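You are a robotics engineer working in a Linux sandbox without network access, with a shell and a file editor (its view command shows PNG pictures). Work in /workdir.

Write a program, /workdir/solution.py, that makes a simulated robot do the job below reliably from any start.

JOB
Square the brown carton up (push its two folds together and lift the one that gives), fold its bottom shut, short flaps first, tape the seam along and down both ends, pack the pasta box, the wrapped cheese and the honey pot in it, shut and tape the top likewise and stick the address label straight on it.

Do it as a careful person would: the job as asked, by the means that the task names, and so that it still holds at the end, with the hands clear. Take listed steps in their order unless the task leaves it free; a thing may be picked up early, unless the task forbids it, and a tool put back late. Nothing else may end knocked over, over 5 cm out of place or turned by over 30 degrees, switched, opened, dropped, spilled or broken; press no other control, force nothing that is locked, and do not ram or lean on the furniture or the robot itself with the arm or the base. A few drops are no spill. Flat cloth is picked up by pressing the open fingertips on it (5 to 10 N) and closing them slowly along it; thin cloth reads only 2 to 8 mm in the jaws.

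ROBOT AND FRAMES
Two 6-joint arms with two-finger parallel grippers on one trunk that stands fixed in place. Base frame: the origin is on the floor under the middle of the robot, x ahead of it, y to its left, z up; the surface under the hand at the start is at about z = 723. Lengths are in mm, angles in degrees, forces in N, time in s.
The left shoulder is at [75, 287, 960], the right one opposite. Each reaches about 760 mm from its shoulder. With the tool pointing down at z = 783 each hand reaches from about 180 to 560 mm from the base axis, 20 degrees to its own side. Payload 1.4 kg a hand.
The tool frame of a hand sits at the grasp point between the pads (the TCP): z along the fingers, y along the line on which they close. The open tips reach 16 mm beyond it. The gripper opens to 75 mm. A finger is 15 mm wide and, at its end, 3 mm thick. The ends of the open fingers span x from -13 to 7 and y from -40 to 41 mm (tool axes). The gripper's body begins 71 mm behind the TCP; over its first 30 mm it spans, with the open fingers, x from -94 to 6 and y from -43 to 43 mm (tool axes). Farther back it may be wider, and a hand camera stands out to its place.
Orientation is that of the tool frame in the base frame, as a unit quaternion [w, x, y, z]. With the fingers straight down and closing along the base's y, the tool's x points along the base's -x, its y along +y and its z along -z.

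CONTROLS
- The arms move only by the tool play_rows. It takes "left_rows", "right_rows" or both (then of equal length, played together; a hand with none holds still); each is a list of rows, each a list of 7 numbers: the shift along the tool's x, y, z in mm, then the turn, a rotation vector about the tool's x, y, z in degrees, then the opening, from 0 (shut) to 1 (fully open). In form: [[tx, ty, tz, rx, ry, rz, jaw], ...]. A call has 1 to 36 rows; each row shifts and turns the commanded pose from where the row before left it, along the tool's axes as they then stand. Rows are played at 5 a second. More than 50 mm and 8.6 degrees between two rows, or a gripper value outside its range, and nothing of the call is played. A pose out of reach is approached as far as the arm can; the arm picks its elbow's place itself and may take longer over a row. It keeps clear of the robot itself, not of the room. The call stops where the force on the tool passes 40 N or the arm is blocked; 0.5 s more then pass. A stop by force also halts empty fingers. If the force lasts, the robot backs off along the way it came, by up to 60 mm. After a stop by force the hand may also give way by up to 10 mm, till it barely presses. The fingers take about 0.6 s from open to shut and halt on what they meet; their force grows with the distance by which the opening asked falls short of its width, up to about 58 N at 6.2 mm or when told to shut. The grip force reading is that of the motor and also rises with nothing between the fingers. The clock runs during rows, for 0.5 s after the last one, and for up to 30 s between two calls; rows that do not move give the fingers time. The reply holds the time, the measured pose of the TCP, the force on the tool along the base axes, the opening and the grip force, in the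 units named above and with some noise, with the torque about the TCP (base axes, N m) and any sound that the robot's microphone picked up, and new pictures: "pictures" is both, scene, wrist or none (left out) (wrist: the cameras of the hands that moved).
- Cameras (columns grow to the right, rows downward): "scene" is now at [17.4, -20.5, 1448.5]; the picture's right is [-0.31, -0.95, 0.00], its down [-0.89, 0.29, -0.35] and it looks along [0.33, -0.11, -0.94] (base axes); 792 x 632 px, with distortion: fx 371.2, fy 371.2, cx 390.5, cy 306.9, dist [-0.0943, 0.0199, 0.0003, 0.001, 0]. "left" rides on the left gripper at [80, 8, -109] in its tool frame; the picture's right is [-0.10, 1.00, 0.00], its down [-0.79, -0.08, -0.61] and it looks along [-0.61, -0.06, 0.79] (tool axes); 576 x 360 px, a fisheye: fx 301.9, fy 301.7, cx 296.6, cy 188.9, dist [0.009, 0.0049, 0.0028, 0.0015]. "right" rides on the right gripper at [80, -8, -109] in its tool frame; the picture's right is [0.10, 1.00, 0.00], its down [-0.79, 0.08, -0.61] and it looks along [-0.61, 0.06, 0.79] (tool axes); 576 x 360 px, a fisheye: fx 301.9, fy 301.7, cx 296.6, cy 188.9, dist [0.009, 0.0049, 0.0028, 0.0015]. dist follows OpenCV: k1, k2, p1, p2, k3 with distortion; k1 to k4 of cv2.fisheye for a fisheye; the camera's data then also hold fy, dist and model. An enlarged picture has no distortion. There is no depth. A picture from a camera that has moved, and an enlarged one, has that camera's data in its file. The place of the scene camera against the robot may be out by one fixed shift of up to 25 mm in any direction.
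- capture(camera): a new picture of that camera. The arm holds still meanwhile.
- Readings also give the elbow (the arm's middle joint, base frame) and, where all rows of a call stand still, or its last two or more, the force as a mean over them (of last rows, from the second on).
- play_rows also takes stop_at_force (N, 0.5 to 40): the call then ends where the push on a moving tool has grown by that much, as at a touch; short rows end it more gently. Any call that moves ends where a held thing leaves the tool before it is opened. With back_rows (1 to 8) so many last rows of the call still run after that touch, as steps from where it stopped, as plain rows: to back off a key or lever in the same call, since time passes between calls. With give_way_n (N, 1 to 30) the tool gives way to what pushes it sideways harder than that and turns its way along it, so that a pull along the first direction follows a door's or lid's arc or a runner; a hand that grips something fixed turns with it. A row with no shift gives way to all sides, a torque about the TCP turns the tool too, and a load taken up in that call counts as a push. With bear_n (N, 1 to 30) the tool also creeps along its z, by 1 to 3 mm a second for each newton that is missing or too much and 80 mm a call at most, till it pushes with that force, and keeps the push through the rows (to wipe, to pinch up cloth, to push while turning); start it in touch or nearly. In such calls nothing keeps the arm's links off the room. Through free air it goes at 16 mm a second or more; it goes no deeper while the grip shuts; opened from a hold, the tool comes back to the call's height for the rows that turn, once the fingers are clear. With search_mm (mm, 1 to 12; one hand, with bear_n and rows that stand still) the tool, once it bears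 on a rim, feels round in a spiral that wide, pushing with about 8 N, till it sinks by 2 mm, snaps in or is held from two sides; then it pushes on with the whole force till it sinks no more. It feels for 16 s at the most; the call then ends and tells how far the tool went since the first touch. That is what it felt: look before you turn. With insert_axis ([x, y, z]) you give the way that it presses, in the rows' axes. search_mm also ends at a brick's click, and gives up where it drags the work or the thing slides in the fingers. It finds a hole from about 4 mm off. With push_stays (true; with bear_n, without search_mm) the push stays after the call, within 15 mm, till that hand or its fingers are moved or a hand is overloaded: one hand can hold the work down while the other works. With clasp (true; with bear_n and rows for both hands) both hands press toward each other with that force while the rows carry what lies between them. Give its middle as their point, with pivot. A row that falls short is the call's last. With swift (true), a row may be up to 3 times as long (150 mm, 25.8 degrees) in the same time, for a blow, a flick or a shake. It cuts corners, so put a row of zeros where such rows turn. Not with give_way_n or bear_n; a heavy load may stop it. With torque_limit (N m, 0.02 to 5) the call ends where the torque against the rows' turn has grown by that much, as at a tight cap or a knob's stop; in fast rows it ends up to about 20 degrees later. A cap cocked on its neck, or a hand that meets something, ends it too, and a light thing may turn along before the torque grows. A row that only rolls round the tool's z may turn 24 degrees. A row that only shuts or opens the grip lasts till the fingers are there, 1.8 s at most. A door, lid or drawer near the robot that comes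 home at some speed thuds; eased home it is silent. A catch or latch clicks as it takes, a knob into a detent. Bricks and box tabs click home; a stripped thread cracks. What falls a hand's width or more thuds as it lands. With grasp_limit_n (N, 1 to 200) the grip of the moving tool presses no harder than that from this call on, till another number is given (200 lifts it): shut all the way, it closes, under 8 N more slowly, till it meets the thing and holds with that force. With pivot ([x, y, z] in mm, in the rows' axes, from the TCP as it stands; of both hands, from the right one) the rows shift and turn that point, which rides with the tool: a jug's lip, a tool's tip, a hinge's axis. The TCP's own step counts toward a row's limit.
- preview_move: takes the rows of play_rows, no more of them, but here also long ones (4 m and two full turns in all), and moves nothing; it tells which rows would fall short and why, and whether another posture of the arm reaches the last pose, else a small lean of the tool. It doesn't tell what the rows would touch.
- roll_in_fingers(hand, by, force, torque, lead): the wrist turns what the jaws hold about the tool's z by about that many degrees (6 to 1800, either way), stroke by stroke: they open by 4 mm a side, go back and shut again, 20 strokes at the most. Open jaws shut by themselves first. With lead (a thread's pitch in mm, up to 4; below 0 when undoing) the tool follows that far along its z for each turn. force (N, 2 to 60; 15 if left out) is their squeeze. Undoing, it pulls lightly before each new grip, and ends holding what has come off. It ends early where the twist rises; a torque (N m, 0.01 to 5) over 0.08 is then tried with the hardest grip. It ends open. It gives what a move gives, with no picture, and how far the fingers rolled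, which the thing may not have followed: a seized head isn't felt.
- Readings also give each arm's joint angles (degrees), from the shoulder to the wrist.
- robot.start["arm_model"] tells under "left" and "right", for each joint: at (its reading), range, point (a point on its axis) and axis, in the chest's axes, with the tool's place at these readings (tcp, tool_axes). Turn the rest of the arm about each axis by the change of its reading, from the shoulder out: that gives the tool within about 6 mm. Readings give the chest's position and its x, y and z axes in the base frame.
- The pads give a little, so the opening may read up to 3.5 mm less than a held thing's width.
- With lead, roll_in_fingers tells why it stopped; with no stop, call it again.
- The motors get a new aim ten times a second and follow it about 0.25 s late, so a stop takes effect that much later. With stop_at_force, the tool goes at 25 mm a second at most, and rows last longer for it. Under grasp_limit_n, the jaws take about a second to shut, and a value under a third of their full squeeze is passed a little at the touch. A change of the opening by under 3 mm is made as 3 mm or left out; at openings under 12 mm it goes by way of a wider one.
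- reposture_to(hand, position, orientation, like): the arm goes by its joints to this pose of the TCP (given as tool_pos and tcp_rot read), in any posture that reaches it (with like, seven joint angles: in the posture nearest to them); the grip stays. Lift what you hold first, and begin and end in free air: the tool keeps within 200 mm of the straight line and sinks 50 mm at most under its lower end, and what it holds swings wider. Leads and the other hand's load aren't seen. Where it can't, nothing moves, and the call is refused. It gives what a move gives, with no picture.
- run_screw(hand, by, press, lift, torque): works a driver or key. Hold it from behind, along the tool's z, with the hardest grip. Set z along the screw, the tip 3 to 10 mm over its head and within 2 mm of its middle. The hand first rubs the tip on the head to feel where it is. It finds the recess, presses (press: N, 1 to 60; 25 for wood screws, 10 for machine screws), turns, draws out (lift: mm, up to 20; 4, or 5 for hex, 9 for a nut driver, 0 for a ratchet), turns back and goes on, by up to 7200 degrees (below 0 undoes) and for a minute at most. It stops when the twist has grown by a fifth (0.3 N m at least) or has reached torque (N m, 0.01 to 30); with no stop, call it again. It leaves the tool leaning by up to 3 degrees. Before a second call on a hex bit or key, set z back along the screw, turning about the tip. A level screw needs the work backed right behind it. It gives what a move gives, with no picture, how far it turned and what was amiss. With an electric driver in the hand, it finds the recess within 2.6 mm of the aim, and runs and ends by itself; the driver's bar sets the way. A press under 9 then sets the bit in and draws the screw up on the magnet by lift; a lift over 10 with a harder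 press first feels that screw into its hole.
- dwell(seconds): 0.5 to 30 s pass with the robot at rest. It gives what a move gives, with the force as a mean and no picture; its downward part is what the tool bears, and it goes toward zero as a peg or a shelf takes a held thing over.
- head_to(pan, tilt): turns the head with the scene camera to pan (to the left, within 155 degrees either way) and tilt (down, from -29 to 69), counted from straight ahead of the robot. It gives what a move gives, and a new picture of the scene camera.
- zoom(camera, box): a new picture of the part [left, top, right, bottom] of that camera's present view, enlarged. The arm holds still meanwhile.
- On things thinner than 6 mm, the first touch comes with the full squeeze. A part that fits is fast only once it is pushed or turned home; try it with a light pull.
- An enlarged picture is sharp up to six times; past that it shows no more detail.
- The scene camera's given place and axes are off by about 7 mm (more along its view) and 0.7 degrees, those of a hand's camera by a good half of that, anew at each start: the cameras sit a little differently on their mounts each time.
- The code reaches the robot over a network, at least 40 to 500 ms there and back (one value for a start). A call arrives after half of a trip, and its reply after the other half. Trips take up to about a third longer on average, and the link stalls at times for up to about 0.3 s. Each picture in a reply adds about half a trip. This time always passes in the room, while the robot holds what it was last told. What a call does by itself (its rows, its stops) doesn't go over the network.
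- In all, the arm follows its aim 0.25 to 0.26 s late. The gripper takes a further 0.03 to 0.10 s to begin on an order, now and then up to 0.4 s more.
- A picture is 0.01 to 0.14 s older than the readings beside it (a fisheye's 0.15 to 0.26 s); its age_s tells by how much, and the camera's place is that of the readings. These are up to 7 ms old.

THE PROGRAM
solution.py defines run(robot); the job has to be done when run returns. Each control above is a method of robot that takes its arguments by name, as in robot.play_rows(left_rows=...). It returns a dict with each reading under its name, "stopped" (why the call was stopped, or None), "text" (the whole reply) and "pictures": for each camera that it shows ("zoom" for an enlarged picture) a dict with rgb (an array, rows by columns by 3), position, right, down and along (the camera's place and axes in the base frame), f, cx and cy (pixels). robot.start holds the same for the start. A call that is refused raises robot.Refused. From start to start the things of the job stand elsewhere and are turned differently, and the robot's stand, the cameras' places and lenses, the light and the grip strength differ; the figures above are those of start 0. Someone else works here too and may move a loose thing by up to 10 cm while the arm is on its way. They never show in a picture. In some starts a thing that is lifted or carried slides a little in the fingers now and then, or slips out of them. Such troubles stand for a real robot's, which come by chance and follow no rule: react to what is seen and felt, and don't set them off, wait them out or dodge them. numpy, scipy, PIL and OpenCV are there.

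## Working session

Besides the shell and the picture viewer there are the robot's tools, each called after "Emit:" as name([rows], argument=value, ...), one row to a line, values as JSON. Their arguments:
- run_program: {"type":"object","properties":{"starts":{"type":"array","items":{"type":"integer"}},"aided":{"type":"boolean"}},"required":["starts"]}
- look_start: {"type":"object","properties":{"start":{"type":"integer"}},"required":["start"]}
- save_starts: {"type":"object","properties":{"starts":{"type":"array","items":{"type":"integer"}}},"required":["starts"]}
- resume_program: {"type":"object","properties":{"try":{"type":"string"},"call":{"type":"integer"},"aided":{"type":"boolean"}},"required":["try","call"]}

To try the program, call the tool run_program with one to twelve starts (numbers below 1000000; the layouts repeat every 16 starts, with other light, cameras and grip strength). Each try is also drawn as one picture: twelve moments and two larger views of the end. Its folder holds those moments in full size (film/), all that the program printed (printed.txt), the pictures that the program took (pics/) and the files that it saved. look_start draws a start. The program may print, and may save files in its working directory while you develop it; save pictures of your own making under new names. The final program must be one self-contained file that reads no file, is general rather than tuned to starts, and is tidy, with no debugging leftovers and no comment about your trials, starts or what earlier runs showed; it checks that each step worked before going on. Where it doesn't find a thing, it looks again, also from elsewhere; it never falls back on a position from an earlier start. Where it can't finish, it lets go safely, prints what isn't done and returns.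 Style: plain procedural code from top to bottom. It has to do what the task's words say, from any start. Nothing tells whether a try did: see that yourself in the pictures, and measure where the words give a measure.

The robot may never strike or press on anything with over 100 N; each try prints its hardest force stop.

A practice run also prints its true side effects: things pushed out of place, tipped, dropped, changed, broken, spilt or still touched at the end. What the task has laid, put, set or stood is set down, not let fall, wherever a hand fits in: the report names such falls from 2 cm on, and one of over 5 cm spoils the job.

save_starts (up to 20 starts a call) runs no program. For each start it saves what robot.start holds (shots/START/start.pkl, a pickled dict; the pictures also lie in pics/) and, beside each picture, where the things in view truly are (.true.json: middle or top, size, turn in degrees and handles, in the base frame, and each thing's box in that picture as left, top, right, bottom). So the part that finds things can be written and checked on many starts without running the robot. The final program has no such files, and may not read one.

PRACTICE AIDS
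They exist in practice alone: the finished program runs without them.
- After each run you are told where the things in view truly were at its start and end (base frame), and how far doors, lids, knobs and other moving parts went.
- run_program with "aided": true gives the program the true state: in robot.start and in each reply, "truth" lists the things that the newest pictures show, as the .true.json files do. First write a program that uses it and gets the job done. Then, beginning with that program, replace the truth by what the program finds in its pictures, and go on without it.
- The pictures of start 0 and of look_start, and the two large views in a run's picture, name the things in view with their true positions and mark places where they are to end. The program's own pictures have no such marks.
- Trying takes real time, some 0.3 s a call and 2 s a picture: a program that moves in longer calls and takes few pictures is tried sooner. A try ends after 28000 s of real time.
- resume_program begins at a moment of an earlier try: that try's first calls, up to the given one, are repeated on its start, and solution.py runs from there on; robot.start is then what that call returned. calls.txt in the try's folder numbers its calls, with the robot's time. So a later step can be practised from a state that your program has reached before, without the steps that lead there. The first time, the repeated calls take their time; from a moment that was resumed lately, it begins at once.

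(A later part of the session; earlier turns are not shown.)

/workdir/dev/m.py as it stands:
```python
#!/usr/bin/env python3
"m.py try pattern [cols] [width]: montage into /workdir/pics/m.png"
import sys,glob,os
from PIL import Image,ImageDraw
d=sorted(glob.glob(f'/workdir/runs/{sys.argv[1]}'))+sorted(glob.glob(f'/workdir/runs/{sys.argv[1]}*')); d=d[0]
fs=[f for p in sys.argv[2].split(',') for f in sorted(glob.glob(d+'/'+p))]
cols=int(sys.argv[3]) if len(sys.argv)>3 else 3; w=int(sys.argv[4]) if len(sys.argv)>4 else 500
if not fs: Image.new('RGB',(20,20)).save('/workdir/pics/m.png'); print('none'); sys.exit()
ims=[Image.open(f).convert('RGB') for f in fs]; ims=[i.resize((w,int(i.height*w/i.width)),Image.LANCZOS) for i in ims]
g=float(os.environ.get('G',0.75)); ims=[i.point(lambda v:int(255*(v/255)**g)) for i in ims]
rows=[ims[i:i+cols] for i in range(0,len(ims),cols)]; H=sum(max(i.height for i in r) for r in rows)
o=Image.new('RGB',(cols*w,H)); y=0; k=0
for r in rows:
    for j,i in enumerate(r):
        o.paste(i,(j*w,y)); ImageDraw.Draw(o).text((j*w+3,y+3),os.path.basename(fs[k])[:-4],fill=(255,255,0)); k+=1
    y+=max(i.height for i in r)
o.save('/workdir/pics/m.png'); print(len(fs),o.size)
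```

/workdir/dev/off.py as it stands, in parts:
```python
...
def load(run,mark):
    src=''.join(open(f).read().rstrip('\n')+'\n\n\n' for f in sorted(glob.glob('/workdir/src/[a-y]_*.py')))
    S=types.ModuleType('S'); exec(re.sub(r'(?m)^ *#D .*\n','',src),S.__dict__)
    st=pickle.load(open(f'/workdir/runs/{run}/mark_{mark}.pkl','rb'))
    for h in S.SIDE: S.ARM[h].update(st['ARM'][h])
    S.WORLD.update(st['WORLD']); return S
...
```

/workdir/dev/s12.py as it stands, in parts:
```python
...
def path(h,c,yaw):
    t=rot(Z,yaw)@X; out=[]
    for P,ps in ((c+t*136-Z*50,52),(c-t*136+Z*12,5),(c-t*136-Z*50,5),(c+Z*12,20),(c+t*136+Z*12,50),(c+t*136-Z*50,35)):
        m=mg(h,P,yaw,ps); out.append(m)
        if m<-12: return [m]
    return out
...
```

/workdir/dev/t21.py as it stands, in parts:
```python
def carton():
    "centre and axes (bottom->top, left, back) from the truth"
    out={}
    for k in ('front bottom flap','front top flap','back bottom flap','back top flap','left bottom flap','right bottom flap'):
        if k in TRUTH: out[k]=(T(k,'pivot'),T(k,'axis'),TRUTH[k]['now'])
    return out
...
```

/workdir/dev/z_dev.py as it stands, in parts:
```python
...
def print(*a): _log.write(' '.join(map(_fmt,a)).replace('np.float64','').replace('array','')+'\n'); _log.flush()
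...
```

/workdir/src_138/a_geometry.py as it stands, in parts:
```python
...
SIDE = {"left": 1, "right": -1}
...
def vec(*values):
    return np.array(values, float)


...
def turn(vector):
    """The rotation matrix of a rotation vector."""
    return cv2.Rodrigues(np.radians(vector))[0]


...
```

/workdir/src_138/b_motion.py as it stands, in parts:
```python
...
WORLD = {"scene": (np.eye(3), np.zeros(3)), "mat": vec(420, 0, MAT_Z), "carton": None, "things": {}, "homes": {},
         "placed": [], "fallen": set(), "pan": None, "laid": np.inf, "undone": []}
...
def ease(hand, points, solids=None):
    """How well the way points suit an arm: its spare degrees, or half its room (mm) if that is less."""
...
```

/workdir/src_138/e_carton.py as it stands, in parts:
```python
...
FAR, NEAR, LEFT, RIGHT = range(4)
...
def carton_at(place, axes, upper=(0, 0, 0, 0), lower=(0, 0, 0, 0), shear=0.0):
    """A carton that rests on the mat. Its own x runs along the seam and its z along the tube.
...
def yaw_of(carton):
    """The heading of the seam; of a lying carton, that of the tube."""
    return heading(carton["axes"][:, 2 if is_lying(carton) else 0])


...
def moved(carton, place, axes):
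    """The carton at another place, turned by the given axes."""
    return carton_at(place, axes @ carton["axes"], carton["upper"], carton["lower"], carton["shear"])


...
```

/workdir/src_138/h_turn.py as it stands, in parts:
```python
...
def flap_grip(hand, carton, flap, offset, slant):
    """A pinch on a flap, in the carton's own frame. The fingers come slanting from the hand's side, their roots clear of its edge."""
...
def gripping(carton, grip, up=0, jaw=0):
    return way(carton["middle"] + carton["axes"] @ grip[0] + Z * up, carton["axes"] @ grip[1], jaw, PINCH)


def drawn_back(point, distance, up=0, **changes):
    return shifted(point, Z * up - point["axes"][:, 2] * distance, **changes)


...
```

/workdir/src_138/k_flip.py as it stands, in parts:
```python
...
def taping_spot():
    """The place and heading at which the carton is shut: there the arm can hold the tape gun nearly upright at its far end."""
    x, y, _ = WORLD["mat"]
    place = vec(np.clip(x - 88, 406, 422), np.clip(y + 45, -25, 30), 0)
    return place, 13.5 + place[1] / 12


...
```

```bash
cd /workdir && cat src/l_pack.py
```

```text
# ---------------------------------------------------------------- packing

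FLOOR = 10 - HEIGHT / 2 - BOARD / 2
ROLLS = 0, 8, -8, 16, -16, 24, -24
SIZES = {"pasta box": vec(110, 52, 60), "tipped pasta box": vec(110, 60, 52),
         "wrapped cheese": vec(100, 50, 40), "tipped cheese": vec(100, 40, 50), "overturned cheese": vec(100, 50, 40),
         "honey pot": vec(52, 52, 63), "lying pot": vec(52, 52, 63)}
# For each of the goods: its hand, its weight, how hard and how far below its top it is gripped, the hand's pitches and rolls
# for that, its place in the carton (along and across), and the roll that keeps the hand off the wall there.
# The soft cheese bears only a light grip, and that holds only with the pads flat on it.
GOODS = {"pasta box": {"hand": "left", "weight": 2.0, "grip": 14, "depth": 16,
                       "pitches": (12, 18, 6, 0), "rolls": ROLLS, "slot": (24, -34), "roll": 12},
         "wrapped cheese": {"hand": "left", "weight": 1.5, "grip": 6, "depth": 7,
                            "pitches": (10, 5, 0, -5, -10, -15), "rolls": (0,), "slot": (-2, 20), "roll": 0},
         "honey pot": {"hand": "right", "weight": 1.5, "grip": 15, "depth": 16,
                       "pitches": (46, 40), "rolls": ROLLS, "slot": (92, 22), "roll": 0}}


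def spread_flaps():
    """Bends the long flaps outward, out of the hands' way."""
    def finger(hand, side, angle):
        axes = pointing(hand, 15, np.interp(angle, (-60, 0), (14, 8)), 0, yaw_of(carton))
        return flap_way(carton, side, angle, 62, axes, np.interp(angle, (-30, 0), (4, 0)), sense=-1)

    sides = {"left": LEFT, "right": RIGHT}
    for _ in range(3):
        carton = WORLD["carton"]
        for hand, side in sides.items():
            travel(hand, shifted(finger(hand, side, 17), 50 * Z), rest=0)
        check_place()
        settle(*SIDE, within=3)
        move({hand: [finger(hand, side, angle) for angle in (17, 0, -15, -30, -45, -58)] for hand, side in sides.items()}, mm=12)
        #D tell('spread', off('left'), off('right'))
        wait(10)
        move({hand: [shifted(finger(hand, side, angle), up * Z, push=0 * Z) for angle, up in ((-40, 0), (-10, 5), (-10, 60))]
              for hand, side in sides.items()}, mm=15)
        if look_at_carton({**carton, "upper": vec(0, 0, -30, -30)}, flaps=(4, 4, 15, 15))["upper"][2:].max() < -20:
            return
    raise Trouble("the long flaps do not stay apart")


def in_carton(thing):
    """Where a thing is from the carton's middle: along, across and up."""
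    return (thing["place"] - WORLD["carton"]["middle"]) @ WORLD["carton"]["axes"]


def is_inside(thing):
    return thing["place"][2] > MAT_Z and (np.abs(in_carton(thing)[:2]) < (LENGTH / 2, WIDTH / 2)).all()


def grasp_way(name, thing, yaw, pitch, roll):
    up = SIZES[thing["shape"]][2] - GOODS[name]["depth"]
    return way(thing["place"] + up * Z, pointing(GOODS[name]["hand"], pitch, roll, 0, yaw), JAW_SPAN, TCP)


def best_grasp(name, thing):
    """The heading, pitch and roll that give the hand most room at a thing."""
    def worth(choice):
        grasp = grasp_way(name, thing, *choice)
        return ease(GOODS[name]["hand"], [grasp, drawn_back(grasp, 65, 15)], solids) - abs(choice[2]) / 8

    (length, width, _), solids = SIZES[thing["shape"]], surroundings(but=name) + carton_solids()
    yaws = sorted(thing["yaw"] + vec(-180, 0, 180) if length > width else np.arange(-105, 46, 15), key=abs)
    return choose([(yaw, pitch, roll) for roll in GOODS[name]["rolls"] for pitch in GOODS[name]["pitches"] for yaw in yaws], worth, 5)


def nudge_clear(name, thing, worth):
    """Pushes a thing along the table, if that gives the hand more room at it; tells whether it did."""
    hand, size = GOODS[name]["hand"], SIZES[thing["shape"]]
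    solids = surroundings(but=name) + carton_solids()

    def ways(face, distance, spin, pitch):
        ahead, back = turn(Z * (thing["yaw"] + 90 * face)) @ X, size[face % 2] / 2
        axes = pointing(hand, pitch, yaw=wrapped(heading(ahead) + spin))
        return [way(thing["place"] + ahead * (along - back) + Z * up, axes, 0)
                for along, up in ((-28, 100), (-28, 16), (distance - 8, 16), (distance - 28, 24), (distance - 28, 100))]

    def gain(push):
        shift = turn(Z * (thing["yaw"] + 90 * push[0])) @ X * push[1]
        points = placed(thing["shape"], thing["place"] + shift, thing["axes"])[0]
        if gap_to_solids(np.column_stack([points, np.zeros(len(points))]), solids) < 5 or points[:, 0].min() < WORLD["mat"][0] - 180:
            return -np.inf
        return min(best_grasp(name, {**thing, "place": thing["place"] + shift})[1], 2 + stance_for(push)[1]) - worth

    def stance_for(push):
        return choose(list(itertools.product((90, -90, 0, 180), (0, 15, -15))), lambda stance: ease(hand, ways(*push, *stance), solids), 4)

    push, value = choose([(face, distance) for distance in (35, 60, 90) for face in range(4)], gain, 5 - worth)
    #D print('  nudge', push, value)
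    if value < 3:
        return False
    path = ways(*push, *stance_for(push)[0])
    travel(hand, path[0], rest=1.2)
    if confirmed(hand, name):
        settle(hand, within=2)
        move({hand: path[1:]}, mm=9)
    return True


def close_on(name, grasp, slack):
    """Closes the fingers on one of the goods; gives it as it lies between them, or nothing if it is not caught."""
    hand, over = GOODS[name]["hand"], drawn_back(grasp, 65, 15)
    travel(hand, over, rest=1.2)
    thing = confirmed(hand, name)
    if not thing:
        return None
    grasp = shifted(grasp, thing["place"] - WORLD["things"][name]["place"])
    move({hand: [drawn_back(grasp, 25, 12)]}, mm=12, rest=0.4)
    settle(hand, within=1.5)
    if confirmed(hand, name):
        move({hand: [grasp]}, mm=8, rest=0.4)
        #D print('  down', off(hand))
        if lag(hand)[2] < 6 and norm(lag(hand)) < 11:
            settle(hand, within=2)
            move({hand: [aim(hand, jaw=0)]}, grasp_limit_n=GOODS[name]["grip"], rest=1.2)
        #D tell('grip', read_gap(hand), off(hand), LINK['reading'][hand + '_finger_force'])
        if abs(read_gap(hand) - SIZES[thing["shape"]][1] + 1) < slack:
            return thing
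        WORLD["fallen"].add(name)
        move({hand: [aim(hand, jaw=JAW_SPAN)]}, rest=0.8)
    move({hand: [over]}, mm=12)
    return None


def lift(name, foot, own, home):
    """Notes the pose that one of the goods has in the hand, and where it can be set down; then lifts it."""
    hand, size = GOODS[name]["hand"], SIZES[WORLD["things"][name]["shape"]]
    length, width, height = size
    balls = np.array([(x, 0, z, 27) for x in np.linspace(-1, 1, 4) * (length / 2 - 22) for z in (22, height - 22)])
    ARM[hand]["load"] = {"name": name, "weight": GOODS[name]["weight"], "middle": foot + own @ Z * height / 2,
                         "balls": carried(balls, foot, own), "pose": (foot, own), "size": size, "least gap": width - 8}
    WORLD["homes"][name] = {**WORLD["things"].pop(name), **home}
    top = 170 if is_inside(WORLD["homes"][name]) else 80
    lifts = [[aim(hand, aside + up * Z) for up in (8, 45, top)] for aside in (0 * X, -15 * X, 15 * X, -15 * Y, 15 * Y)]
    move({hand: [aim(hand, 8 * Z)] + choose(lifts, lambda path: ease(hand, path, surroundings()), 3)[0]}, mm=10, rest=0.4)


def raise_pot(name, pot):
    """Stands the lying pot up: the hand takes it pitched one way, and sets it down pitched the other way."""
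    def grasp(place, pitch, yaw):
        return way(place, pointing(hand, pitch, yaw=yaw), JAW_SPAN, TCP)

    def worth(point):
        return ease(hand, [point, drawn_back(point, 65, 15)], surroundings(but=name) + carton_solids())

    hand, spot = GOODS[name]["hand"], vec(*WORLD["homes"].get(name, pot)["place"][:2], TABLE_Z)
    takes = {pitch: grasp(pot["place"] + pot["axes"] @ vec(8, 0, 29), pitch, pot["yaw"] + 180 * (pitch > 0))
             for pitch in (46, -35, 35, -25, 25, -17, -10)}
    pitch = choose(takes, lambda pitch: worth(takes[pitch]), 3)[0]
    down = choose([grasp(spot + 42 * Z, np.clip(pitch - 90 * np.sign(pitch), -42, 56), yaw) for yaw in range(-180, 180, 20)], worth, 15)[0]
    #D print('  upright', pot['yaw'], pitch, worth(takes[pitch]), worth(down))
    pot = close_on(name, takes[pitch], 5)
    if pot:
        foot = takes[pitch]["axes"].T @ (pot["place"] + pot["axes"] @ vec(-31.5, 0, 26) - where(hand, TCP))
        own = takes[pitch]["axes"].T @ pot["axes"] @ turn(Y * 90)
        axes = down["axes"] @ own
        lift(name, foot, own, {"place": spot + 22 * norm(axes[2, :2]) * Z, "axes": axes, "solids": placed(name, spot, np.eye(3))[2]})
        put_back(hand)
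    WORLD["fallen"].add(name)


def pick_up(name, thing):
    """Takes one of the goods from where it lies; tells whether it is in the hand."""
    hand = GOODS[name]["hand"]
    if thing["shape"] == "lying pot":
        raise_pot(name, thing)
        return False
    (yaw, pitch, roll), worth = best_grasp(name, thing)
    #D print('  grasp', name, yaw, pitch, roll, worth)
    if worth < 2 and not is_inside(thing) and nudge_clear(name, thing, worth):
        return False
    if worth < (-8 if is_inside(thing) else -4):
        raise Trouble(f"the fingers find no room at the {name}")
    thing = close_on(name, grasp_way(name, thing, yaw, pitch, roll), 5 + abs(roll) / 3)
    if thing:
        own = pointing(hand, pitch).T
        lift(name, own @ (turn(-Z * yaw) @ (thing["place"] - where(hand, TCP)) * (1, 0, 1)), own, {"axes": turn(Z * yaw)})
        ARM[hand]["load"]["up"] = own @ Z
        #D held(name, 'lifted')
    return bool(thing)


def slot_way(name, up=0, back=0):
    """The hand with one of the goods over its place on the carton's floor.

    The thing may tilt a little for the hand's sake, and more if the wrist would else lean ahead onto the far flap.
    A tilted thing slides back as it is let go, so it is held farther ahead.
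    """
    goods, carton = GOODS[name], WORLD["carton"]
    (foot, own), size = (ARM[goods["hand"]]["load"][key] for key in ("pose", "size"))
    lean = goods["pitches"][0] - np.degrees(np.arcsin(own[2, 0]))
    pitch, aloft = np.clip(lean, -8, max(8, lean - 10)), np.interp(up, (70, 185), (0, 14))
    tilt = turn(-X * SIDE[goods["hand"]] * (goods["roll"] + aloft)) @ turn(-Y * (pitch + aloft / 2))
    place = vec(*goods["slot"], FLOOR) + vec(max(lean - 8, 0) / 2 - back, 0, up + np.abs(tilt[2, :2]) @ size[:2] / 2)
    return way(carton["middle"] + carton["axes"] @ place, carton["axes"] @ tilt @ own.T, 0, foot)


def put_in(name):
    hand, back = GOODS[name]["hand"], max(GOODS[name]["slot"][0] - 60, 0)
    travel(hand, slot_way(name, 185, back))
    track_carton(WORLD["carton"])
    #D held(name, 'aloft')
    path = [slot_way(name, 185, back), slot_way(name, 100, back), slot_way(name, 70)]
    move({hand: path[1:]}, mm=14, rest=0.4)
    settle(hand, within=1.5)
    #D held(name, 'over')
    move({hand: [slot_way(name, 12)]}, mm=9, rest=0.4)
    #D held(name, 'near')
    if norm(lag(hand)) < 6:
        settle(hand, within=2.5)
    move({hand: [slot_way(name, -1)]}, mm=4, rest=0.4)
    jaw, ARM[hand]["load"] = ARM[hand]["load"]["size"][1] + 9, None
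    move({hand: [aim(hand)]}, rest=0.2)
    #D tell('low', off(hand), force(hand), read_gap(hand), truly_in(name))
    move({hand: [aim(hand, jaw=jaw)]}, rest=0.8)
    move({hand: [{**point, "jaw": jaw} for point in path[::-1]]}, mm=14)


def seen_inside(name, form):
    """One of the goods as it lies in the carton, or nothing if it isn't seen near its place there."""
    carton = look_at_carton(flaps=(4, 4, 6, 6))
    slot = carton["middle"] + carton["axes"] @ vec(*GOODS[name]["slot"], FLOOR)
    yaws = yaw_of(carton) + np.arange(-18, 19, 6) if len(ZONES[name][2]) > 1 else [0]
    thing = locate(scene_picture(slot + 50 * Z, 140), form, slot, 36, yaws, 4, slot[2], carton_solids())
    #D print('  inside', name, in_carton(thing), thing['yaw'] - yaw_of(carton), '%.2f %.2f' % (thing['share'], thing['colour']), thing['count'], truly_in(name)); shot('in', slot, 170)
    return thing if likeness(thing) > 0.5 else None


def find_goods(name):
    """Finds one of the goods. Once it may have fallen, the carton's floor is searched first."""
    if name in WORLD["fallen"]:
        floor = look_at_carton(flaps=(6, 6, 12, 12))["middle"] + FLOOR * Z
        picture = scene_picture(floor + 50 * Z, 190)
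        thing = max((locate(picture, form, floor, (100, 70), yaws, 4, floor[2], carton_solids())
                     for form, yaws in [(name, ZONES[name][2])] + TUMBLES[name]), key=likeness)
        #D stash('fallen' + name[:3], picture=picture, rgb=(np.exp(picture['light']) - 12).clip(0, 255).astype(np.uint8), carton=WORLD['carton']); e = placed(thing['shape'], thing['place'], thing['axes'], picture['eye']); save('floor', picture, e[0], e[2]); print('  floor', thing['shape'], in_carton(thing), thing['yaw'] - yaw_of(WORLD['carton']), '%.2f %.2f' % (thing['share'], thing['colour']), thing['count'], truly_in(name))
        if likeness(thing) > 0.6 and thing["colour"] > 0.3 and is_inside(thing):
            WORLD["things"][name] = thing
            return thing
    return find_thing(name)


def lies_in_place(name, thing):
    along, across = in_carton(thing)[:2] - GOODS[name]["slot"]
    askew = abs(wrapped(thing["yaw"] - yaw_of(WORLD["carton"]), 180)) if len(ZONES[name][2]) > 1 else 0
    return is_inside(thing) and abs(along) < 30 and abs(across) < 36 and askew < 20


def push_to_wall(pasta):
    """Slides the pasta box against the right wall, which leaves room for the fingers beside it."""
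    carton, (along, across, _) = WORLD["carton"], in_carton(pasta)

    def finger(across, up, newtons=0):
        place = carton["middle"] + carton["axes"] @ vec(np.clip(along, 12, 32), across, FLOOR + up)
        return way(place, pointing("left", 12, 14, 0, yaw_of(carton)), 0, vec(-1, -3, 16), -newtons * carton["axes"][:, 1])

    travel("left", finger(across + 44, 190))
    move({"left": [finger(across + 44, 18)]}, mm=16, rest=0.4)
    move({"left": [finger(-27, 18, 2)]}, mm=6, rest=0.4)
    #D tell('pushed', off('left'), truly_in('pasta box'))
    move({"left": [finger(-8, 25), finger(0, 190)]}, mm=16)


def slide_to_middle(cheese):
    """Slides the cheese along the carton, if it lies in the way of the near flap or of the pot."""
    carton, (along, across, _) = WORLD["carton"], in_carton(cheese)

    def fingers(ahead, up, jaw):
        place, aloft = carton["middle"] + carton["axes"] @ vec(ahead, across + 1, FLOOR + 31 + up), np.interp(up, (60, 180), (0, 14))
        return way(place, pointing("left", 10 + aloft / 2, aloft, 0, cheese["yaw"]), jaw, TCP)

    if abs(along) > 9:
        first, last = max(along, 0), max(-along, 0) - 6 * np.sign(along)
        travel("left", fingers(first, 180, 64))
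        move({"left": [fingers(first, 60, 64), fingers(first, 32, 64)]}, mm=14, rest=0.4)
        settle("left", within=1.5)
        move({"left": [fingers(first, 0, 64)]}, mm=6, rest=0.4)
        #D tell('slide down', off('left'), force('left'), truly_in('wrapped cheese'))
        move({"left": [fingers(first, 0, 0)]}, grasp_limit_n=GOODS["wrapped cheese"]["grip"], rest=1.2)
        move({"left": [fingers(last, 0, 0)]}, mm=4, rest=0.4)
        #D tell('slid', off('left'), force('left'), read_gap('left'), truly_in('wrapped cheese'))
        move({"left": [fingers(last, 0, 60)]}, rest=0.8)
        move({"left": [fingers(last, 60, 60), fingers(0, 180, 60)]}, mm=14)
        #D tell('after', truly_in('wrapped cheese'), truly_in('pasta box'))


def pack_one(name):
    """Gets one of the goods to its place. What has fallen into the carton is taken up and set down anew, if the fingers have room."""
    for attempt in range(6):
        thing = find_goods(name)
        if thing["shape"] == "lying pot" and is_inside(thing):
            WORLD["undone"].append("standing the honey pot upright in it")
            return WORLD["things"].pop(name)
        if lies_in_place(name, thing) and (attempt or best_grasp(name, thing)[1] < -3):
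            return WORLD["things"].pop(name)
        if pick_up(name, thing):
            put_in(name)
            thing = seen_inside(name, thing["shape"])
            if thing:
                return thing
            WORLD["fallen"].add(name)
    raise Trouble(f"the {name} does not get into the carton")


def pack():
    if WORLD["carton"]["upper"][2:].max() > -20:
        spread_flaps()
    for name in GOODS:
        if name not in WORLD["placed"]:
            thing = pack_one(name)
            WORLD["placed"].append(name)
            if name == "pasta box":
                push_to_wall(thing)
            elif name == "wrapped cheese":
                slide_to_middle(thing)
```

```bash
cd /workdir && sed -n '508,516p;560,564p' runs/138_start19/calls.txt | cut -c1-420; ls runs/138_start19/s5[01]*.jpg runs/138_start19/s56*.jpg; python3 dev/m.py 138_start19 's511_*.jpg,s509_*.jpg,s514_fail.jpg,s565_fail.jpg' 2 700
```

```text
508 1023.1 s play_rows
509 1024.6 s play_rows
510 1024.7 s capture
511 1024.9 s capture
512 1027.6 s play_rows
513 1027.7 s capture
514 1027.8 s zoom
515 1030.0 s play_rows
516 1031.6 s play_rows
560 1096.8 s play_rows
561 1096.9 s capture
562 1097.1 s capture
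563 1099.4 s play_rows
564 1099.5 s capture
runs/138_start19/s503_honeypot.jpg
runs/138_start19/s510_honeypot.jpg
runs/138_start19/s514_fail.jpg
runs/138_start19/s561_honeypot.jpg
runs/138_start19/s565_fail.jpg
2 (1400, 558)
```

```bash
cd /workdir && python3 dev/m.py 138_start19 's510_*.jpg,s514_fail.jpg,s561_*.jpg,s565_fail.jpg' 2 700; grep -n "TEXT 512" runs/138_start19/log.txt | cut -c1-900
```

```text
4 (1400, 1116)
199:  TEXT 512 stopped in row 7 (right hand): the force on the tool passed its limit at 131 N (the readings are from after the stop); the commanded pose is now the measured on
```

View /workdir/pics/m.png

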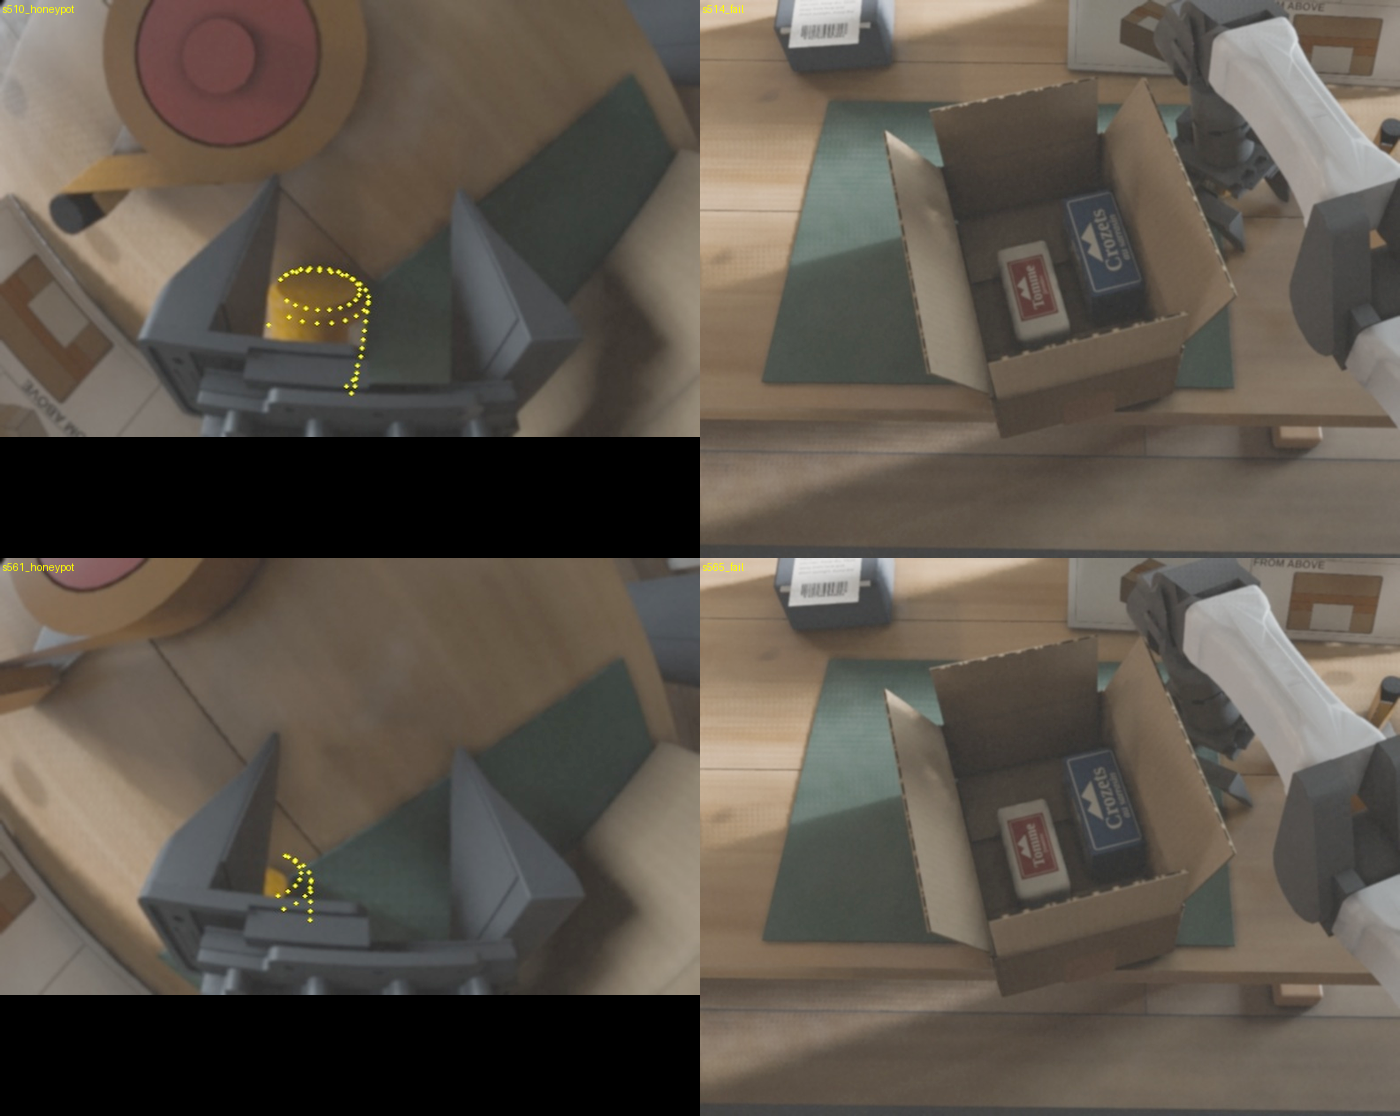

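```bash
cd /workdir && cat src/a_geometry.py
```

```text
"""Squares up, shuts, tapes, packs and labels a carton with two arms.

Lengths are in mm, angles in degrees and forces in N. All places are in the frame in which the
scene camera and both arms are brought to agree at the start; it lies close to the base frame.
"""
import contextlib
import itertools
import re

import cv2
import numpy as np
from scipy.optimize import least_squares
from scipy.spatial.transform import Rotation

X, Y, Z = np.eye(3)
SIDE = {"left": 1, "right": -1}
OTHER = {"left": "right", "right": "left"}
TABLE_Z, MAT_Z = 720.0, 723.0


class Trouble(Exception):
    """A step did not go as it should."""


class Slip(Trouble):
    """A held thing has left the fingers."""


# ---------------------------------------------------------------- geometry

def vec(*values):
    return np.array(values, float)


def norm(v):
    return np.linalg.norm(v, axis=-1)


def unit(v):
    return v / norm(v)


def sin(angle):
    return np.sin(np.radians(angle))


def cos(angle):
    return np.cos(np.radians(angle))


def heading(v):
    return np.degrees(np.arctan2(v[1], v[0]))


def wrapped(angle, period=360):
    return (angle + period / 2) % period - period / 2


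def turn(vector):
    """The rotation matrix of a rotation vector."""
    return cv2.Rodrigues(np.radians(vector))[0]


def turn_of(matrix):
    """The rotation vector of a rotation matrix."""
    return np.degrees(Rotation.from_matrix(matrix).as_rotvec())


def frame(z, y):
    """Axes with the given z, and with y as near as it can be to the given one."""
    z = unit(z)
    y = unit(y - z * (z @ y))
    return np.column_stack([np.cross(y, z), y, z])


def pointing(hand, pitch=0, roll=0, spin=0, yaw=0):
    """Tool axes: from straight down, pitched ahead, rolled to the middle and spun about the fingers."""
    s = SIDE[hand]
    return turn(Z * yaw) @ turn(-X * s * roll) @ turn(-Y * pitch) @ frame(-Z, Y) @ turn(-Z * s * spin)


def block(low, high):
    """An upright solid between two corners. A solid is its middle, its axes and its half sizes."""
    low, high = vec(*low), vec(*high)
    return (low + high) / 2, np.eye(3), (high - low) / 2


def gap_to_solids(balls, solids):
    middle, axes, half = (np.array(part) for part in zip(*solids))
    beyond = np.abs((balls[None, :, :3] - middle[:, None]) @ axes) - half[:, None]
    return (norm(np.maximum(beyond, 0)) + np.minimum(beyond.max(2), 0) - balls[:, 3]).min()


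def gap_to_balls(a, b):
    return (norm(a[:, None, :3] - b[None, :, :3]) - a[:, None, 3] - b[None, :, 3]).min()


def carried(balls, place, axes):
    """Balls (x, y, z, radius) that are given in a frame of their own, set at its place."""
    return np.column_stack([place + balls[:, :3] @ axes.T, balls[:, 3]])


# ---------------------------------------------------------------- the arms

LOWEST = vec(-148, -88, 2, -88, 2, -118)
HIGHEST = vec(173, 118, 175, 88, 178, 118)
STIFFNESS = vec(300, 200, 210, 12.5, 12.9, 9.7)  # N m per radian
ROOT = {hand: vec(60, 300 * s, 960) for hand, s in SIDE.items()}
SHOULDER, UPPER_ARM, FOREARM, WRIST, BEND = 20.0, 264.0, 252.2, 74.0, 13.76
WRIST_TO_TCP = vec(44, 0, 166.6)
TCP, TIP = vec(0, 0, 0), vec(-1, 0, 16)
JAW_SPAN = 75.0
HEAD = block((-120, -110, 0), (110, 110, 1550))
OWN_BODY = [block((-200, -445, 0), (160, 445, 862))] + [block((0, y - 62, 0), (122, y + 62, 1010)) for y in (-300, 300)]


def chain(hand, q):
    """For joint angles q: the TCP, the tool's axes, a point on each joint's axis, and these axes."""
    s = SIDE[hand]
    out = vec(cos(q[0]), -s * sin(q[0]), 0)
    across = vec(-out[1], out[0], 0)
    pitch = q[1] + q[2] + q[3]
    upper, fore, last, fifth = (sin(a) * out + cos(a) * Z for a in (q[1], q[1] + q[2] - BEND, pitch, pitch - 90))
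    shoulder = ROOT[hand] + SHOULDER * out
    elbow = shoulder + UPPER_ARM * upper
    knuckle = elbow + FOREARM * fore
    wrist = knuckle + WRIST * last
    z = sin(q[4]) * last - s * cos(q[4]) * across
    side = sin(q[4]) * across + s * cos(q[4]) * last
    axes = np.column_stack([-fifth * cos(q[5]) - s * side * sin(q[5]), side * cos(q[5]) - s * fifth * sin(q[5]), z])
    points = np.array([ROOT[hand], shoulder, elbow, knuckle, wrist, wrist])
    return wrist + axes @ WRIST_TO_TCP, axes, points, np.array([-s * Z, across, across, across, s * fifth, -s * z])


def joints_for(hand, place, axes):
    """The joint angles, elbow up, for a pose of the TCP."""
    s = SIDE[hand]
    wrist = place - axes @ WRIST_TO_TCP - ROOT[hand]
    bearing = heading(wrist)
    out = vec(cos(bearing), sin(bearing), 0)
    z = axes[:, 2]
    pitch = wrapped(heading((z[2], z @ out)) - 135) + 135
    fifth = sin(pitch) * Z - cos(pitch) * out
    ahead, up = norm(wrist[:2]) - SHOULDER - WRIST * sin(pitch), wrist[2] - WRIST * cos(pitch)
    stretch = (ahead ** 2 + up ** 2 - UPPER_ARM ** 2 - FOREARM ** 2) / (2 * UPPER_ARM * FOREARM)
    elbow = np.degrees(np.arccos(np.clip(stretch, -1, 1)))
    shoulder = heading((up, ahead)) - heading((UPPER_ARM + FOREARM * cos(elbow), FOREARM * sin(elbow)))
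    swing = np.degrees(np.arcsin(np.clip(z[1] * out[0] - z[0] * out[1], -1, 1)))
    spin = heading((-fifth @ axes[:, 0], fifth @ axes[:, 1]))
    return vec(-s * bearing, shoulder, elbow + BEND, pitch - shoulder - elbow - BEND, 90 + s * swing, -s * spin)


def levers(hand, q, at):
    """How far the tool's point `at` goes for a radian of each joint."""
    place, axes, points, joint_axes = chain(hand, q)
    return np.cross(joint_axes, place + axes @ at - points)


def spare(hand, q):
    """About how many degrees are left to the joints' limits, to full stretch and to the robot's own body."""
    place, axes, points, _ = chain(hand, q)
    balls = np.vstack([carried(hand_balls(hand, 40), place, axes), np.column_stack([points[3:5], (45, 36)])])
    ahead = (points[4] - points[0]) @ unit(points[1] - points[0])
    return min((q - LOWEST).min(), (HIGHEST - q).min(), q[2] - BEND - 12, q[1] + 45, ahead / 4 - 10, gap_to_solids(balls, OWN_BODY) / 2 - 2)


def hand_balls(hand, jaw):
    """Balls that fill the hand, in its own frame; the first three are its camera."""
    s = SIDE[hand]
    balls = [(85, 8 * s, -122, 22), (45, 4 * s, -128, 8), (10, 2 * s, -130, 8), (-44, 0, -135, 31), (-78, 0, -110, 18)]
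    balls += [(x, y, -86, 20) for x in (-76, -44, -12) for y in (-25, 25)]
    balls += [(x, y, -77, 8) for x in (-88, -58, -28, 0) for y in (-37, 37)]
    finger = ((-1, 1, 10, 6), (-4, 3, -4, 8), (-4, 6, -22, 10), (-22, 6, -28, 10), (-6, 10, -44, 13),
              (-36, 10, -46, 13), (-6, 13, -62, 14), (-42, 13, -64, 14), (-80, 13, -66, 14))
    return np.array(balls + [(x, k * (jaw / 2 + y), z, r) for x, y, z, r in finger for k in (-1, 1)], float)


def arm_balls(hand, q):
    """Balls that fill the arm's links."""
    _, _, points, axes = chain(hand, q)
    _, shoulder, elbow, knuckle, wrist, _ = points
    fifth = SIDE[hand] * axes[4]
    bulge = elbow + 60 * turn(axes[1] * (q[1] + q[2] - 90)) @ Z
    balls = [(*p, 42) for p in np.linspace(shoulder, elbow, 6)[1:]] + [(*p, 36) for p in np.linspace(bulge, knuckle, 7)]
    return np.array(balls + [(*knuckle, 45), (*(knuckle + wrist) / 2 + 35 * fifth, 38), (*wrist + 50 * fifth, 38), (*wrist, 36)])
```

```bash
cd /workdir && cat > /tmp/sw.py <<'E'
import sys; sys.path.insert(0,'dev')
from off import *
S=load('138_start22','stand_up'); globals().update({k:v for k,v in S.__dict__.items() if not k.startswith('__')})
print(WORLD['mat'], taping_spot())
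def ways(carton,place,yaw,hand,flap,offset,slant,part=1):
    poses=[moved(carton,carton["middle"]+(place-carton["middle"])*t,turn(Z*part*1.04*(yaw-yaw_of(carton))*t)) for t in np.linspace(0,1,6)]
    grip=flap_grip(hand,carton,(flap,1),offset,slant)
    first,last=gripping(carton,grip,jaw=40),gripping(poses[-1],grip,jaw=30)
    return [drawn_back(first,50,35),first]+[gripping(p,grip,20) for p in poses]+[last,drawn_back(last,50,45)]
place,yaw=taping_spot()
for x,y,a in ((426,-20,88),(440,0,90),(460,-16,97),(475,-23,104),(450,40,90),(450,-60,80),(500,0,90),(520,0,100),(380,0,90)):
    c=carton_at(vec(x,y),turn(Z*a),(95,95,0,0))
    print(x,y,a)
    for part in (1,0.4,0):
      print('  ',part,*['%s/%s %s %.0f |'%(h,'LR'[f-2],*max((((o,s),ease(h,ways(c,place,yaw,h,f,o,s,part))) for o in (-10,-35,-60) for s in (60,50,40)),key=lambda t:t[1])) for h in SIDE for f in (RIGHT,LEFT)])
E
python3 /tmp/sw.py
```

```text
[411.9 -14.6 723. ] (array([406.,  30.,   0.]), np.float64(16.0))
426 -20 88
   1 left/R (-60, 40) -47 | left/L (-60, 40) -55 | right/R (-10, 60) 24 | right/L (-10, 50) 35 |
   0.4 left/R (-10, 40) -29 | left/L (-10, 40) -22 | right/R (-10, 60) 24 | right/L (-10, 50) 35 |
   0 left/R (-10, 60) 10 | left/L (-10, 60) 32 | right/R (-10, 60) 24 | right/L (-10, 50) 35 |
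440 0 90
   1 left/R (-60, 40) -47 | left/L (-60, 40) -55 | right/R (-10, 60) 19 | right/L (-10, 60) 34 |
   0.4 left/R (-10, 40) -28 | left/L (-10, 40) -20 | right/R (-10, 60) 19 | right/L (-10, 50) 34 |
   0 left/R (-10, 60) 12 | left/L (-10, 60) 33 | right/R (-10, 60) 19 | right/L (-10, 60) 34 |
460 -16 97
   1 left/R (-60, 40) -47 | left/L (-60, 40) -55 | right/R (-10, 60) -12 | right/L (-10, 60) 23 |
   0.4 left/R (-10, 40) -26 | left/L (-10, 40) -15 | right/R (-10, 60) -12 | right/L (-10, 60) 23 |
   0 left/R (-35, 60) 26 | left/L (-10, 50) 37 | right/R (-10, 60) -12 | right/L (-10, 60) 23 |
475 -23 104
   1 left/R (-60, 40) -47 | left/L (-60, 40) -55 | right/R (-10, 40) -15 | right/L (-10, 50) 1 |
   0.4 left/R (-10, 40) -24 | left/L (-10, 40) -9 | right/R (-10, 40) -15 | right/L (-10, 50) 1 |
   0 left/R (-35, 60) 35 | left/L (-10, 50) 35 | right/R (-10, 40) -15 | right/L (-10, 50) 1 |
450 40 90
   1 left/R (-60, 40) -47 | left/L (-60, 40) -55 | right/R (-35, 60) 10 | right/L (-10, 50) 38 |
   0.4 left/R (-10, 40) -28 | left/L (-10, 40) -20 | right/R (-35, 60) 10 | right/L (-10, 50) 38 |
   0 left/R (-10, 60) -11 | left/L (-10, 60) 32 | right/R (-35, 60) 10 | right/L (-10, 50) 38 |
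450 -60 80
   1 left/R (-60, 40) -47 | left/L (-60, 40) -55 | right/R (-10, 60) 29 | right/L (-10, 50) 38 |
   0.4 left/R (-10, 40) -31 | left/L (-10, 40) -29 | right/R (-10, 60) 29 | right/L (-10, 50) 38 |
   0 left/R (-10, 50) -17 | left/L (-10, 60) 13 | right/R (-10, 60) 29 | right/L (-10, 50) 38 |
500 0 90
   1 left/R (-60, 40) -47 | left/L (-60, 40) -55 | right/R (-10, 60) -12 | right/L (-10, 60) 33 |
   0.4 left/R (-10, 40) -28 | left/L (-10, 40) -20 | right/R (-10, 60) -12 | right/L (-10, 60) 31 |
   0 left/R (-10, 60) -11 | left/L (-10, 60) 33 | right/R (-10, 60) -12 | right/L (-10, 60) 33 |
520 0 100
   1 left/R (-60, 40) -47 | left/L (-60, 40) -55 | right/R (-10, 60) -12 | right/L (-10, 60) 8 |
   0.4 left/R (-10, 40) -25 | left/L (-10, 40) -12 | right/R (-10, 60) -12 | right/L (-10, 60) 8 |
   0 left/R (-10, 60) -11 | left/L (-10, 50) 36 | right/R (-10, 60) -12 | right/L (-10, 60) 8 |
380 0 90
   1 left/R (-60, 40) -47 | left/L (-60, 40) -55 | right/R (-10, 60) 32 | right/L (-10, 50) 37 |
   0.4 left/R (-10, 40) -28 | left/L (-10, 40) -20 | right/R (-10, 60) 32 | right/L (-10, 50) 37 |
   0 left/R (-10, 60) 15 | left/L (-10, 60) 33 | right/R (-10, 60) 31 | right/L (-10, 50) 37 |
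```

```bash
cd /workdir && cat dev/pn.py; grep -l "carton.pkl" dev/*.py; nproc; grep -n "def angles" -A8 dev/z_dev.py
```

```text
"pn.py run: maps call numbers to picture files"
import glob,os
def pictures(run):
    calls=[(int(l.split()[0]),l.split()[3]) for l in open(f'/workdir/runs/{run}/calls.txt') if l[0].isdigit()]
    c=[n for n,k in calls if k in('zoom','capture','head_to')]
    p=sorted(f for f in glob.glob(f'/workdir/runs/{run}/pics/*.png') if not os.path.basename(f).startswith('000'))
    return dict(zip(c,p)),len(c),len(p)
if __name__=='__main__':
    import sys; d,a,b=pictures(sys.argv[1]); print(a,b); print({k:os.path.basename(v) for k,v in d.items() if any(int(x.split('-')[0])<=k<=int(x.split('-')[1]) for x in sys.argv[2:])})
dev/n31.py
dev/n32.py
dev/n33.py
dev/n53.py
dev/n56.py
dev/n57.py
dev/n58.py
dev/n60.py
dev/n70.py
dev/n71.py
dev/n82.py
dev/n83.py
dev/n84.py
2
20:def angles():
21-    g=lambda k:f"{TRUTH[k]['now']:.0f}" if k in TRUTH else '?'
22-    return 'wall '+g('left wall')+' B '+' '.join(g(f'{a} bottom flap') for a in('left','right','front','back'))+' T '+' '.join(g(f'{a} top flap') for a in('left','right','front','back'))
23-def true_carton():
24-    try:
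25-        P=[T(f'{k} {e} flap','pivot') for k in('front','back') for e in('bottom','top')]; a=T('front bottom flap','axis')
26-        return '%s yaw %.0f'%(np.mean(P,0).round(),wrapped(heading(a),180))
27-    except KeyError: return '?'
28-def tell(tag,*a):
```

```bash
cd /workdir && cat dev/n84.py | head -40; python3 dev/pn.py 138_start22 130-200; grep -h "carton #" runs/13[0-8]_*/log.txt runs/12*_*/log.txt 2>/dev/null | grep " B -\?[0-9] -\?[0-9] -\?[0-9] -\?[0-9] " | grep " 85[0-9]\.\] yaw" | awk '{for(i=1;i<=NF;i++) if($i=="wall") print $(i+1)}' | sort -n | uniq -c
```

```text
exec(open('/workdir/dev/n20.py').read().split("if __name__")[0])
part=int(sys.argv[1])
for f in sorted(glob.glob('/workdir/runs/10[479]*/d*_carton.pkl')):
    d=pickle.load(open(f,'rb')); g=d['guess']
    if not is_lying(g) or is_shut(g)!=bool(part): continue
    d=load(f); WORLD['laid']=-122
    a=locate_carton(d['picture'],g,30,10,d['shear'],d['flaps']); b=locate_carton(d['picture'],g,120,25,d['shear'],d['flaps']); c=b if b['share']>a['share']+0.04*(norm(a['middle']-g['middle'])<25) else a
    m=''
    if part:
        k=locate_carton(d['picture'],moved(c,c['middle']-80*c['axes'][:,2],turn(Z*180)),20,5,d['shear'],d['flaps']); m='mirror %.2f'%k['share']
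    o=d['found']; print(f[14:30],'%.2f -> %.2f'%(o['share'],c['share']),'diff',(c['middle']-o['middle']).round(),'%.1f sh %.0f %.0f'%(yaw_of(c)-yaw_of(o),o['shear'],c['shear']),m,flush=True)
207 207
{130: '153_scene.png', 135: '158_zoom.png', 137: '161_zoom.png', 140: '164_scene.png', 150: '175_zoom.png', 154: '179_zoom.png', 159: '185_scene.png', 165: '191_zoom.png', 168: '195_zoom.png', 172: '199_scene.png', 178: '205_zoom.png', 181: '209_zoom.png', 188: '216_scene.png', 194: '222_zoom.png', 197: '226_zoom.png'}
      1 77
      1 83
      3 85
      2 86
      1 87
      1 88
      3 89
     19 90
      1 91
```

```bash
cd /workdir && cat dev/n20.py | head -40; cat dev/ed.py
```

```text
exec(open('/workdir/dev/new.py').read())
def load(f):
    d=pickle.load(open(f,'rb')); run=os.path.dirname(f)
    # the zoom that belongs to it: same focal length and centre
    for z in sorted(glob.glob(run+'/pics/*zoom.png')):
        c=json.load(open(z[:-4]+'.json'))
        if abs(c['f']-d['picture']['focal'][0])<1e-3 and abs(c['cx']-d['picture']['centre'][0])<1e-3 and abs(c['cy']-d['picture']['centre'][1])<1e-3: last=z
    parked(); p=picture_from(raw(last)); d['picture']={**p,**d['picture']}; return d
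def tc(d):
    TR=d['truth']; P=[vec(*TR[f'{k} {e} flap']['pivot']) for k in('front','back') for e in('bottom','top')]
    return np.mean(P,0),wrapped(heading(vec(*TR['front bottom flap']['axis'])),180)
def met(pic,e,size=700):
    pts,tan,sol=e; seen=in_view(pic,pts,sol); px,nm=normals_in(pic,pts[seen],tan[seen]); o,cl=edge_peaks(pic,px,nm,4,3); w=(cl*np.exp(-.5*(o/1.3)**2)).max(1)
    lo,hi=px.min(0)-20,px.max(0)+20; c=(lo+hi)/2; s=size/(hi-lo).max()
    im=cv2.warpAffine(rgb_of(pic),np.array([[s,0,size/2-s*c[0]],[0,s,size/2-s*c[1]]]),(size,size),flags=cv2.INTER_CUBIC)
    for (u,v),x in zip((px-c)*s+size/2,w): cv2.circle(im,(int(u*8),int(v*8)),14,(int(255*(1-x)),int(255*x),0),-1,cv2.LINE_AA,3)
    return im
if __name__=='__main__':
    ims=[]
    for f in sys.argv[1:]:
        d=load('/workdir/runs/'+f); c=d['found']; print(f,c['middle'],yaw_of(c),c['share'],tc(d))
        ims.append(met(d['picture'],carton_edges(c,bent_creases(c))))
    sheet(ims,2)
def sub(p,a,b):
    p='/workdir/src/'+p+'.py'*(not p.endswith('.py')) if not p.startswith('/') else p; s=open(p).read(); assert s.count(a)>=1,(p,a[:60]); open(p,'w').write(s.replace(a,b))
def between(p,a,b,new):
    p='/workdir/src/'+p+'.py'*(not p.endswith('.py')) if not p.startswith('/') else p; s=open(p).read(); i=s.index(a); j=s.index(b,i) if b else len(s); open(p,'w').write(s[:i]+new+s[j:])
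```

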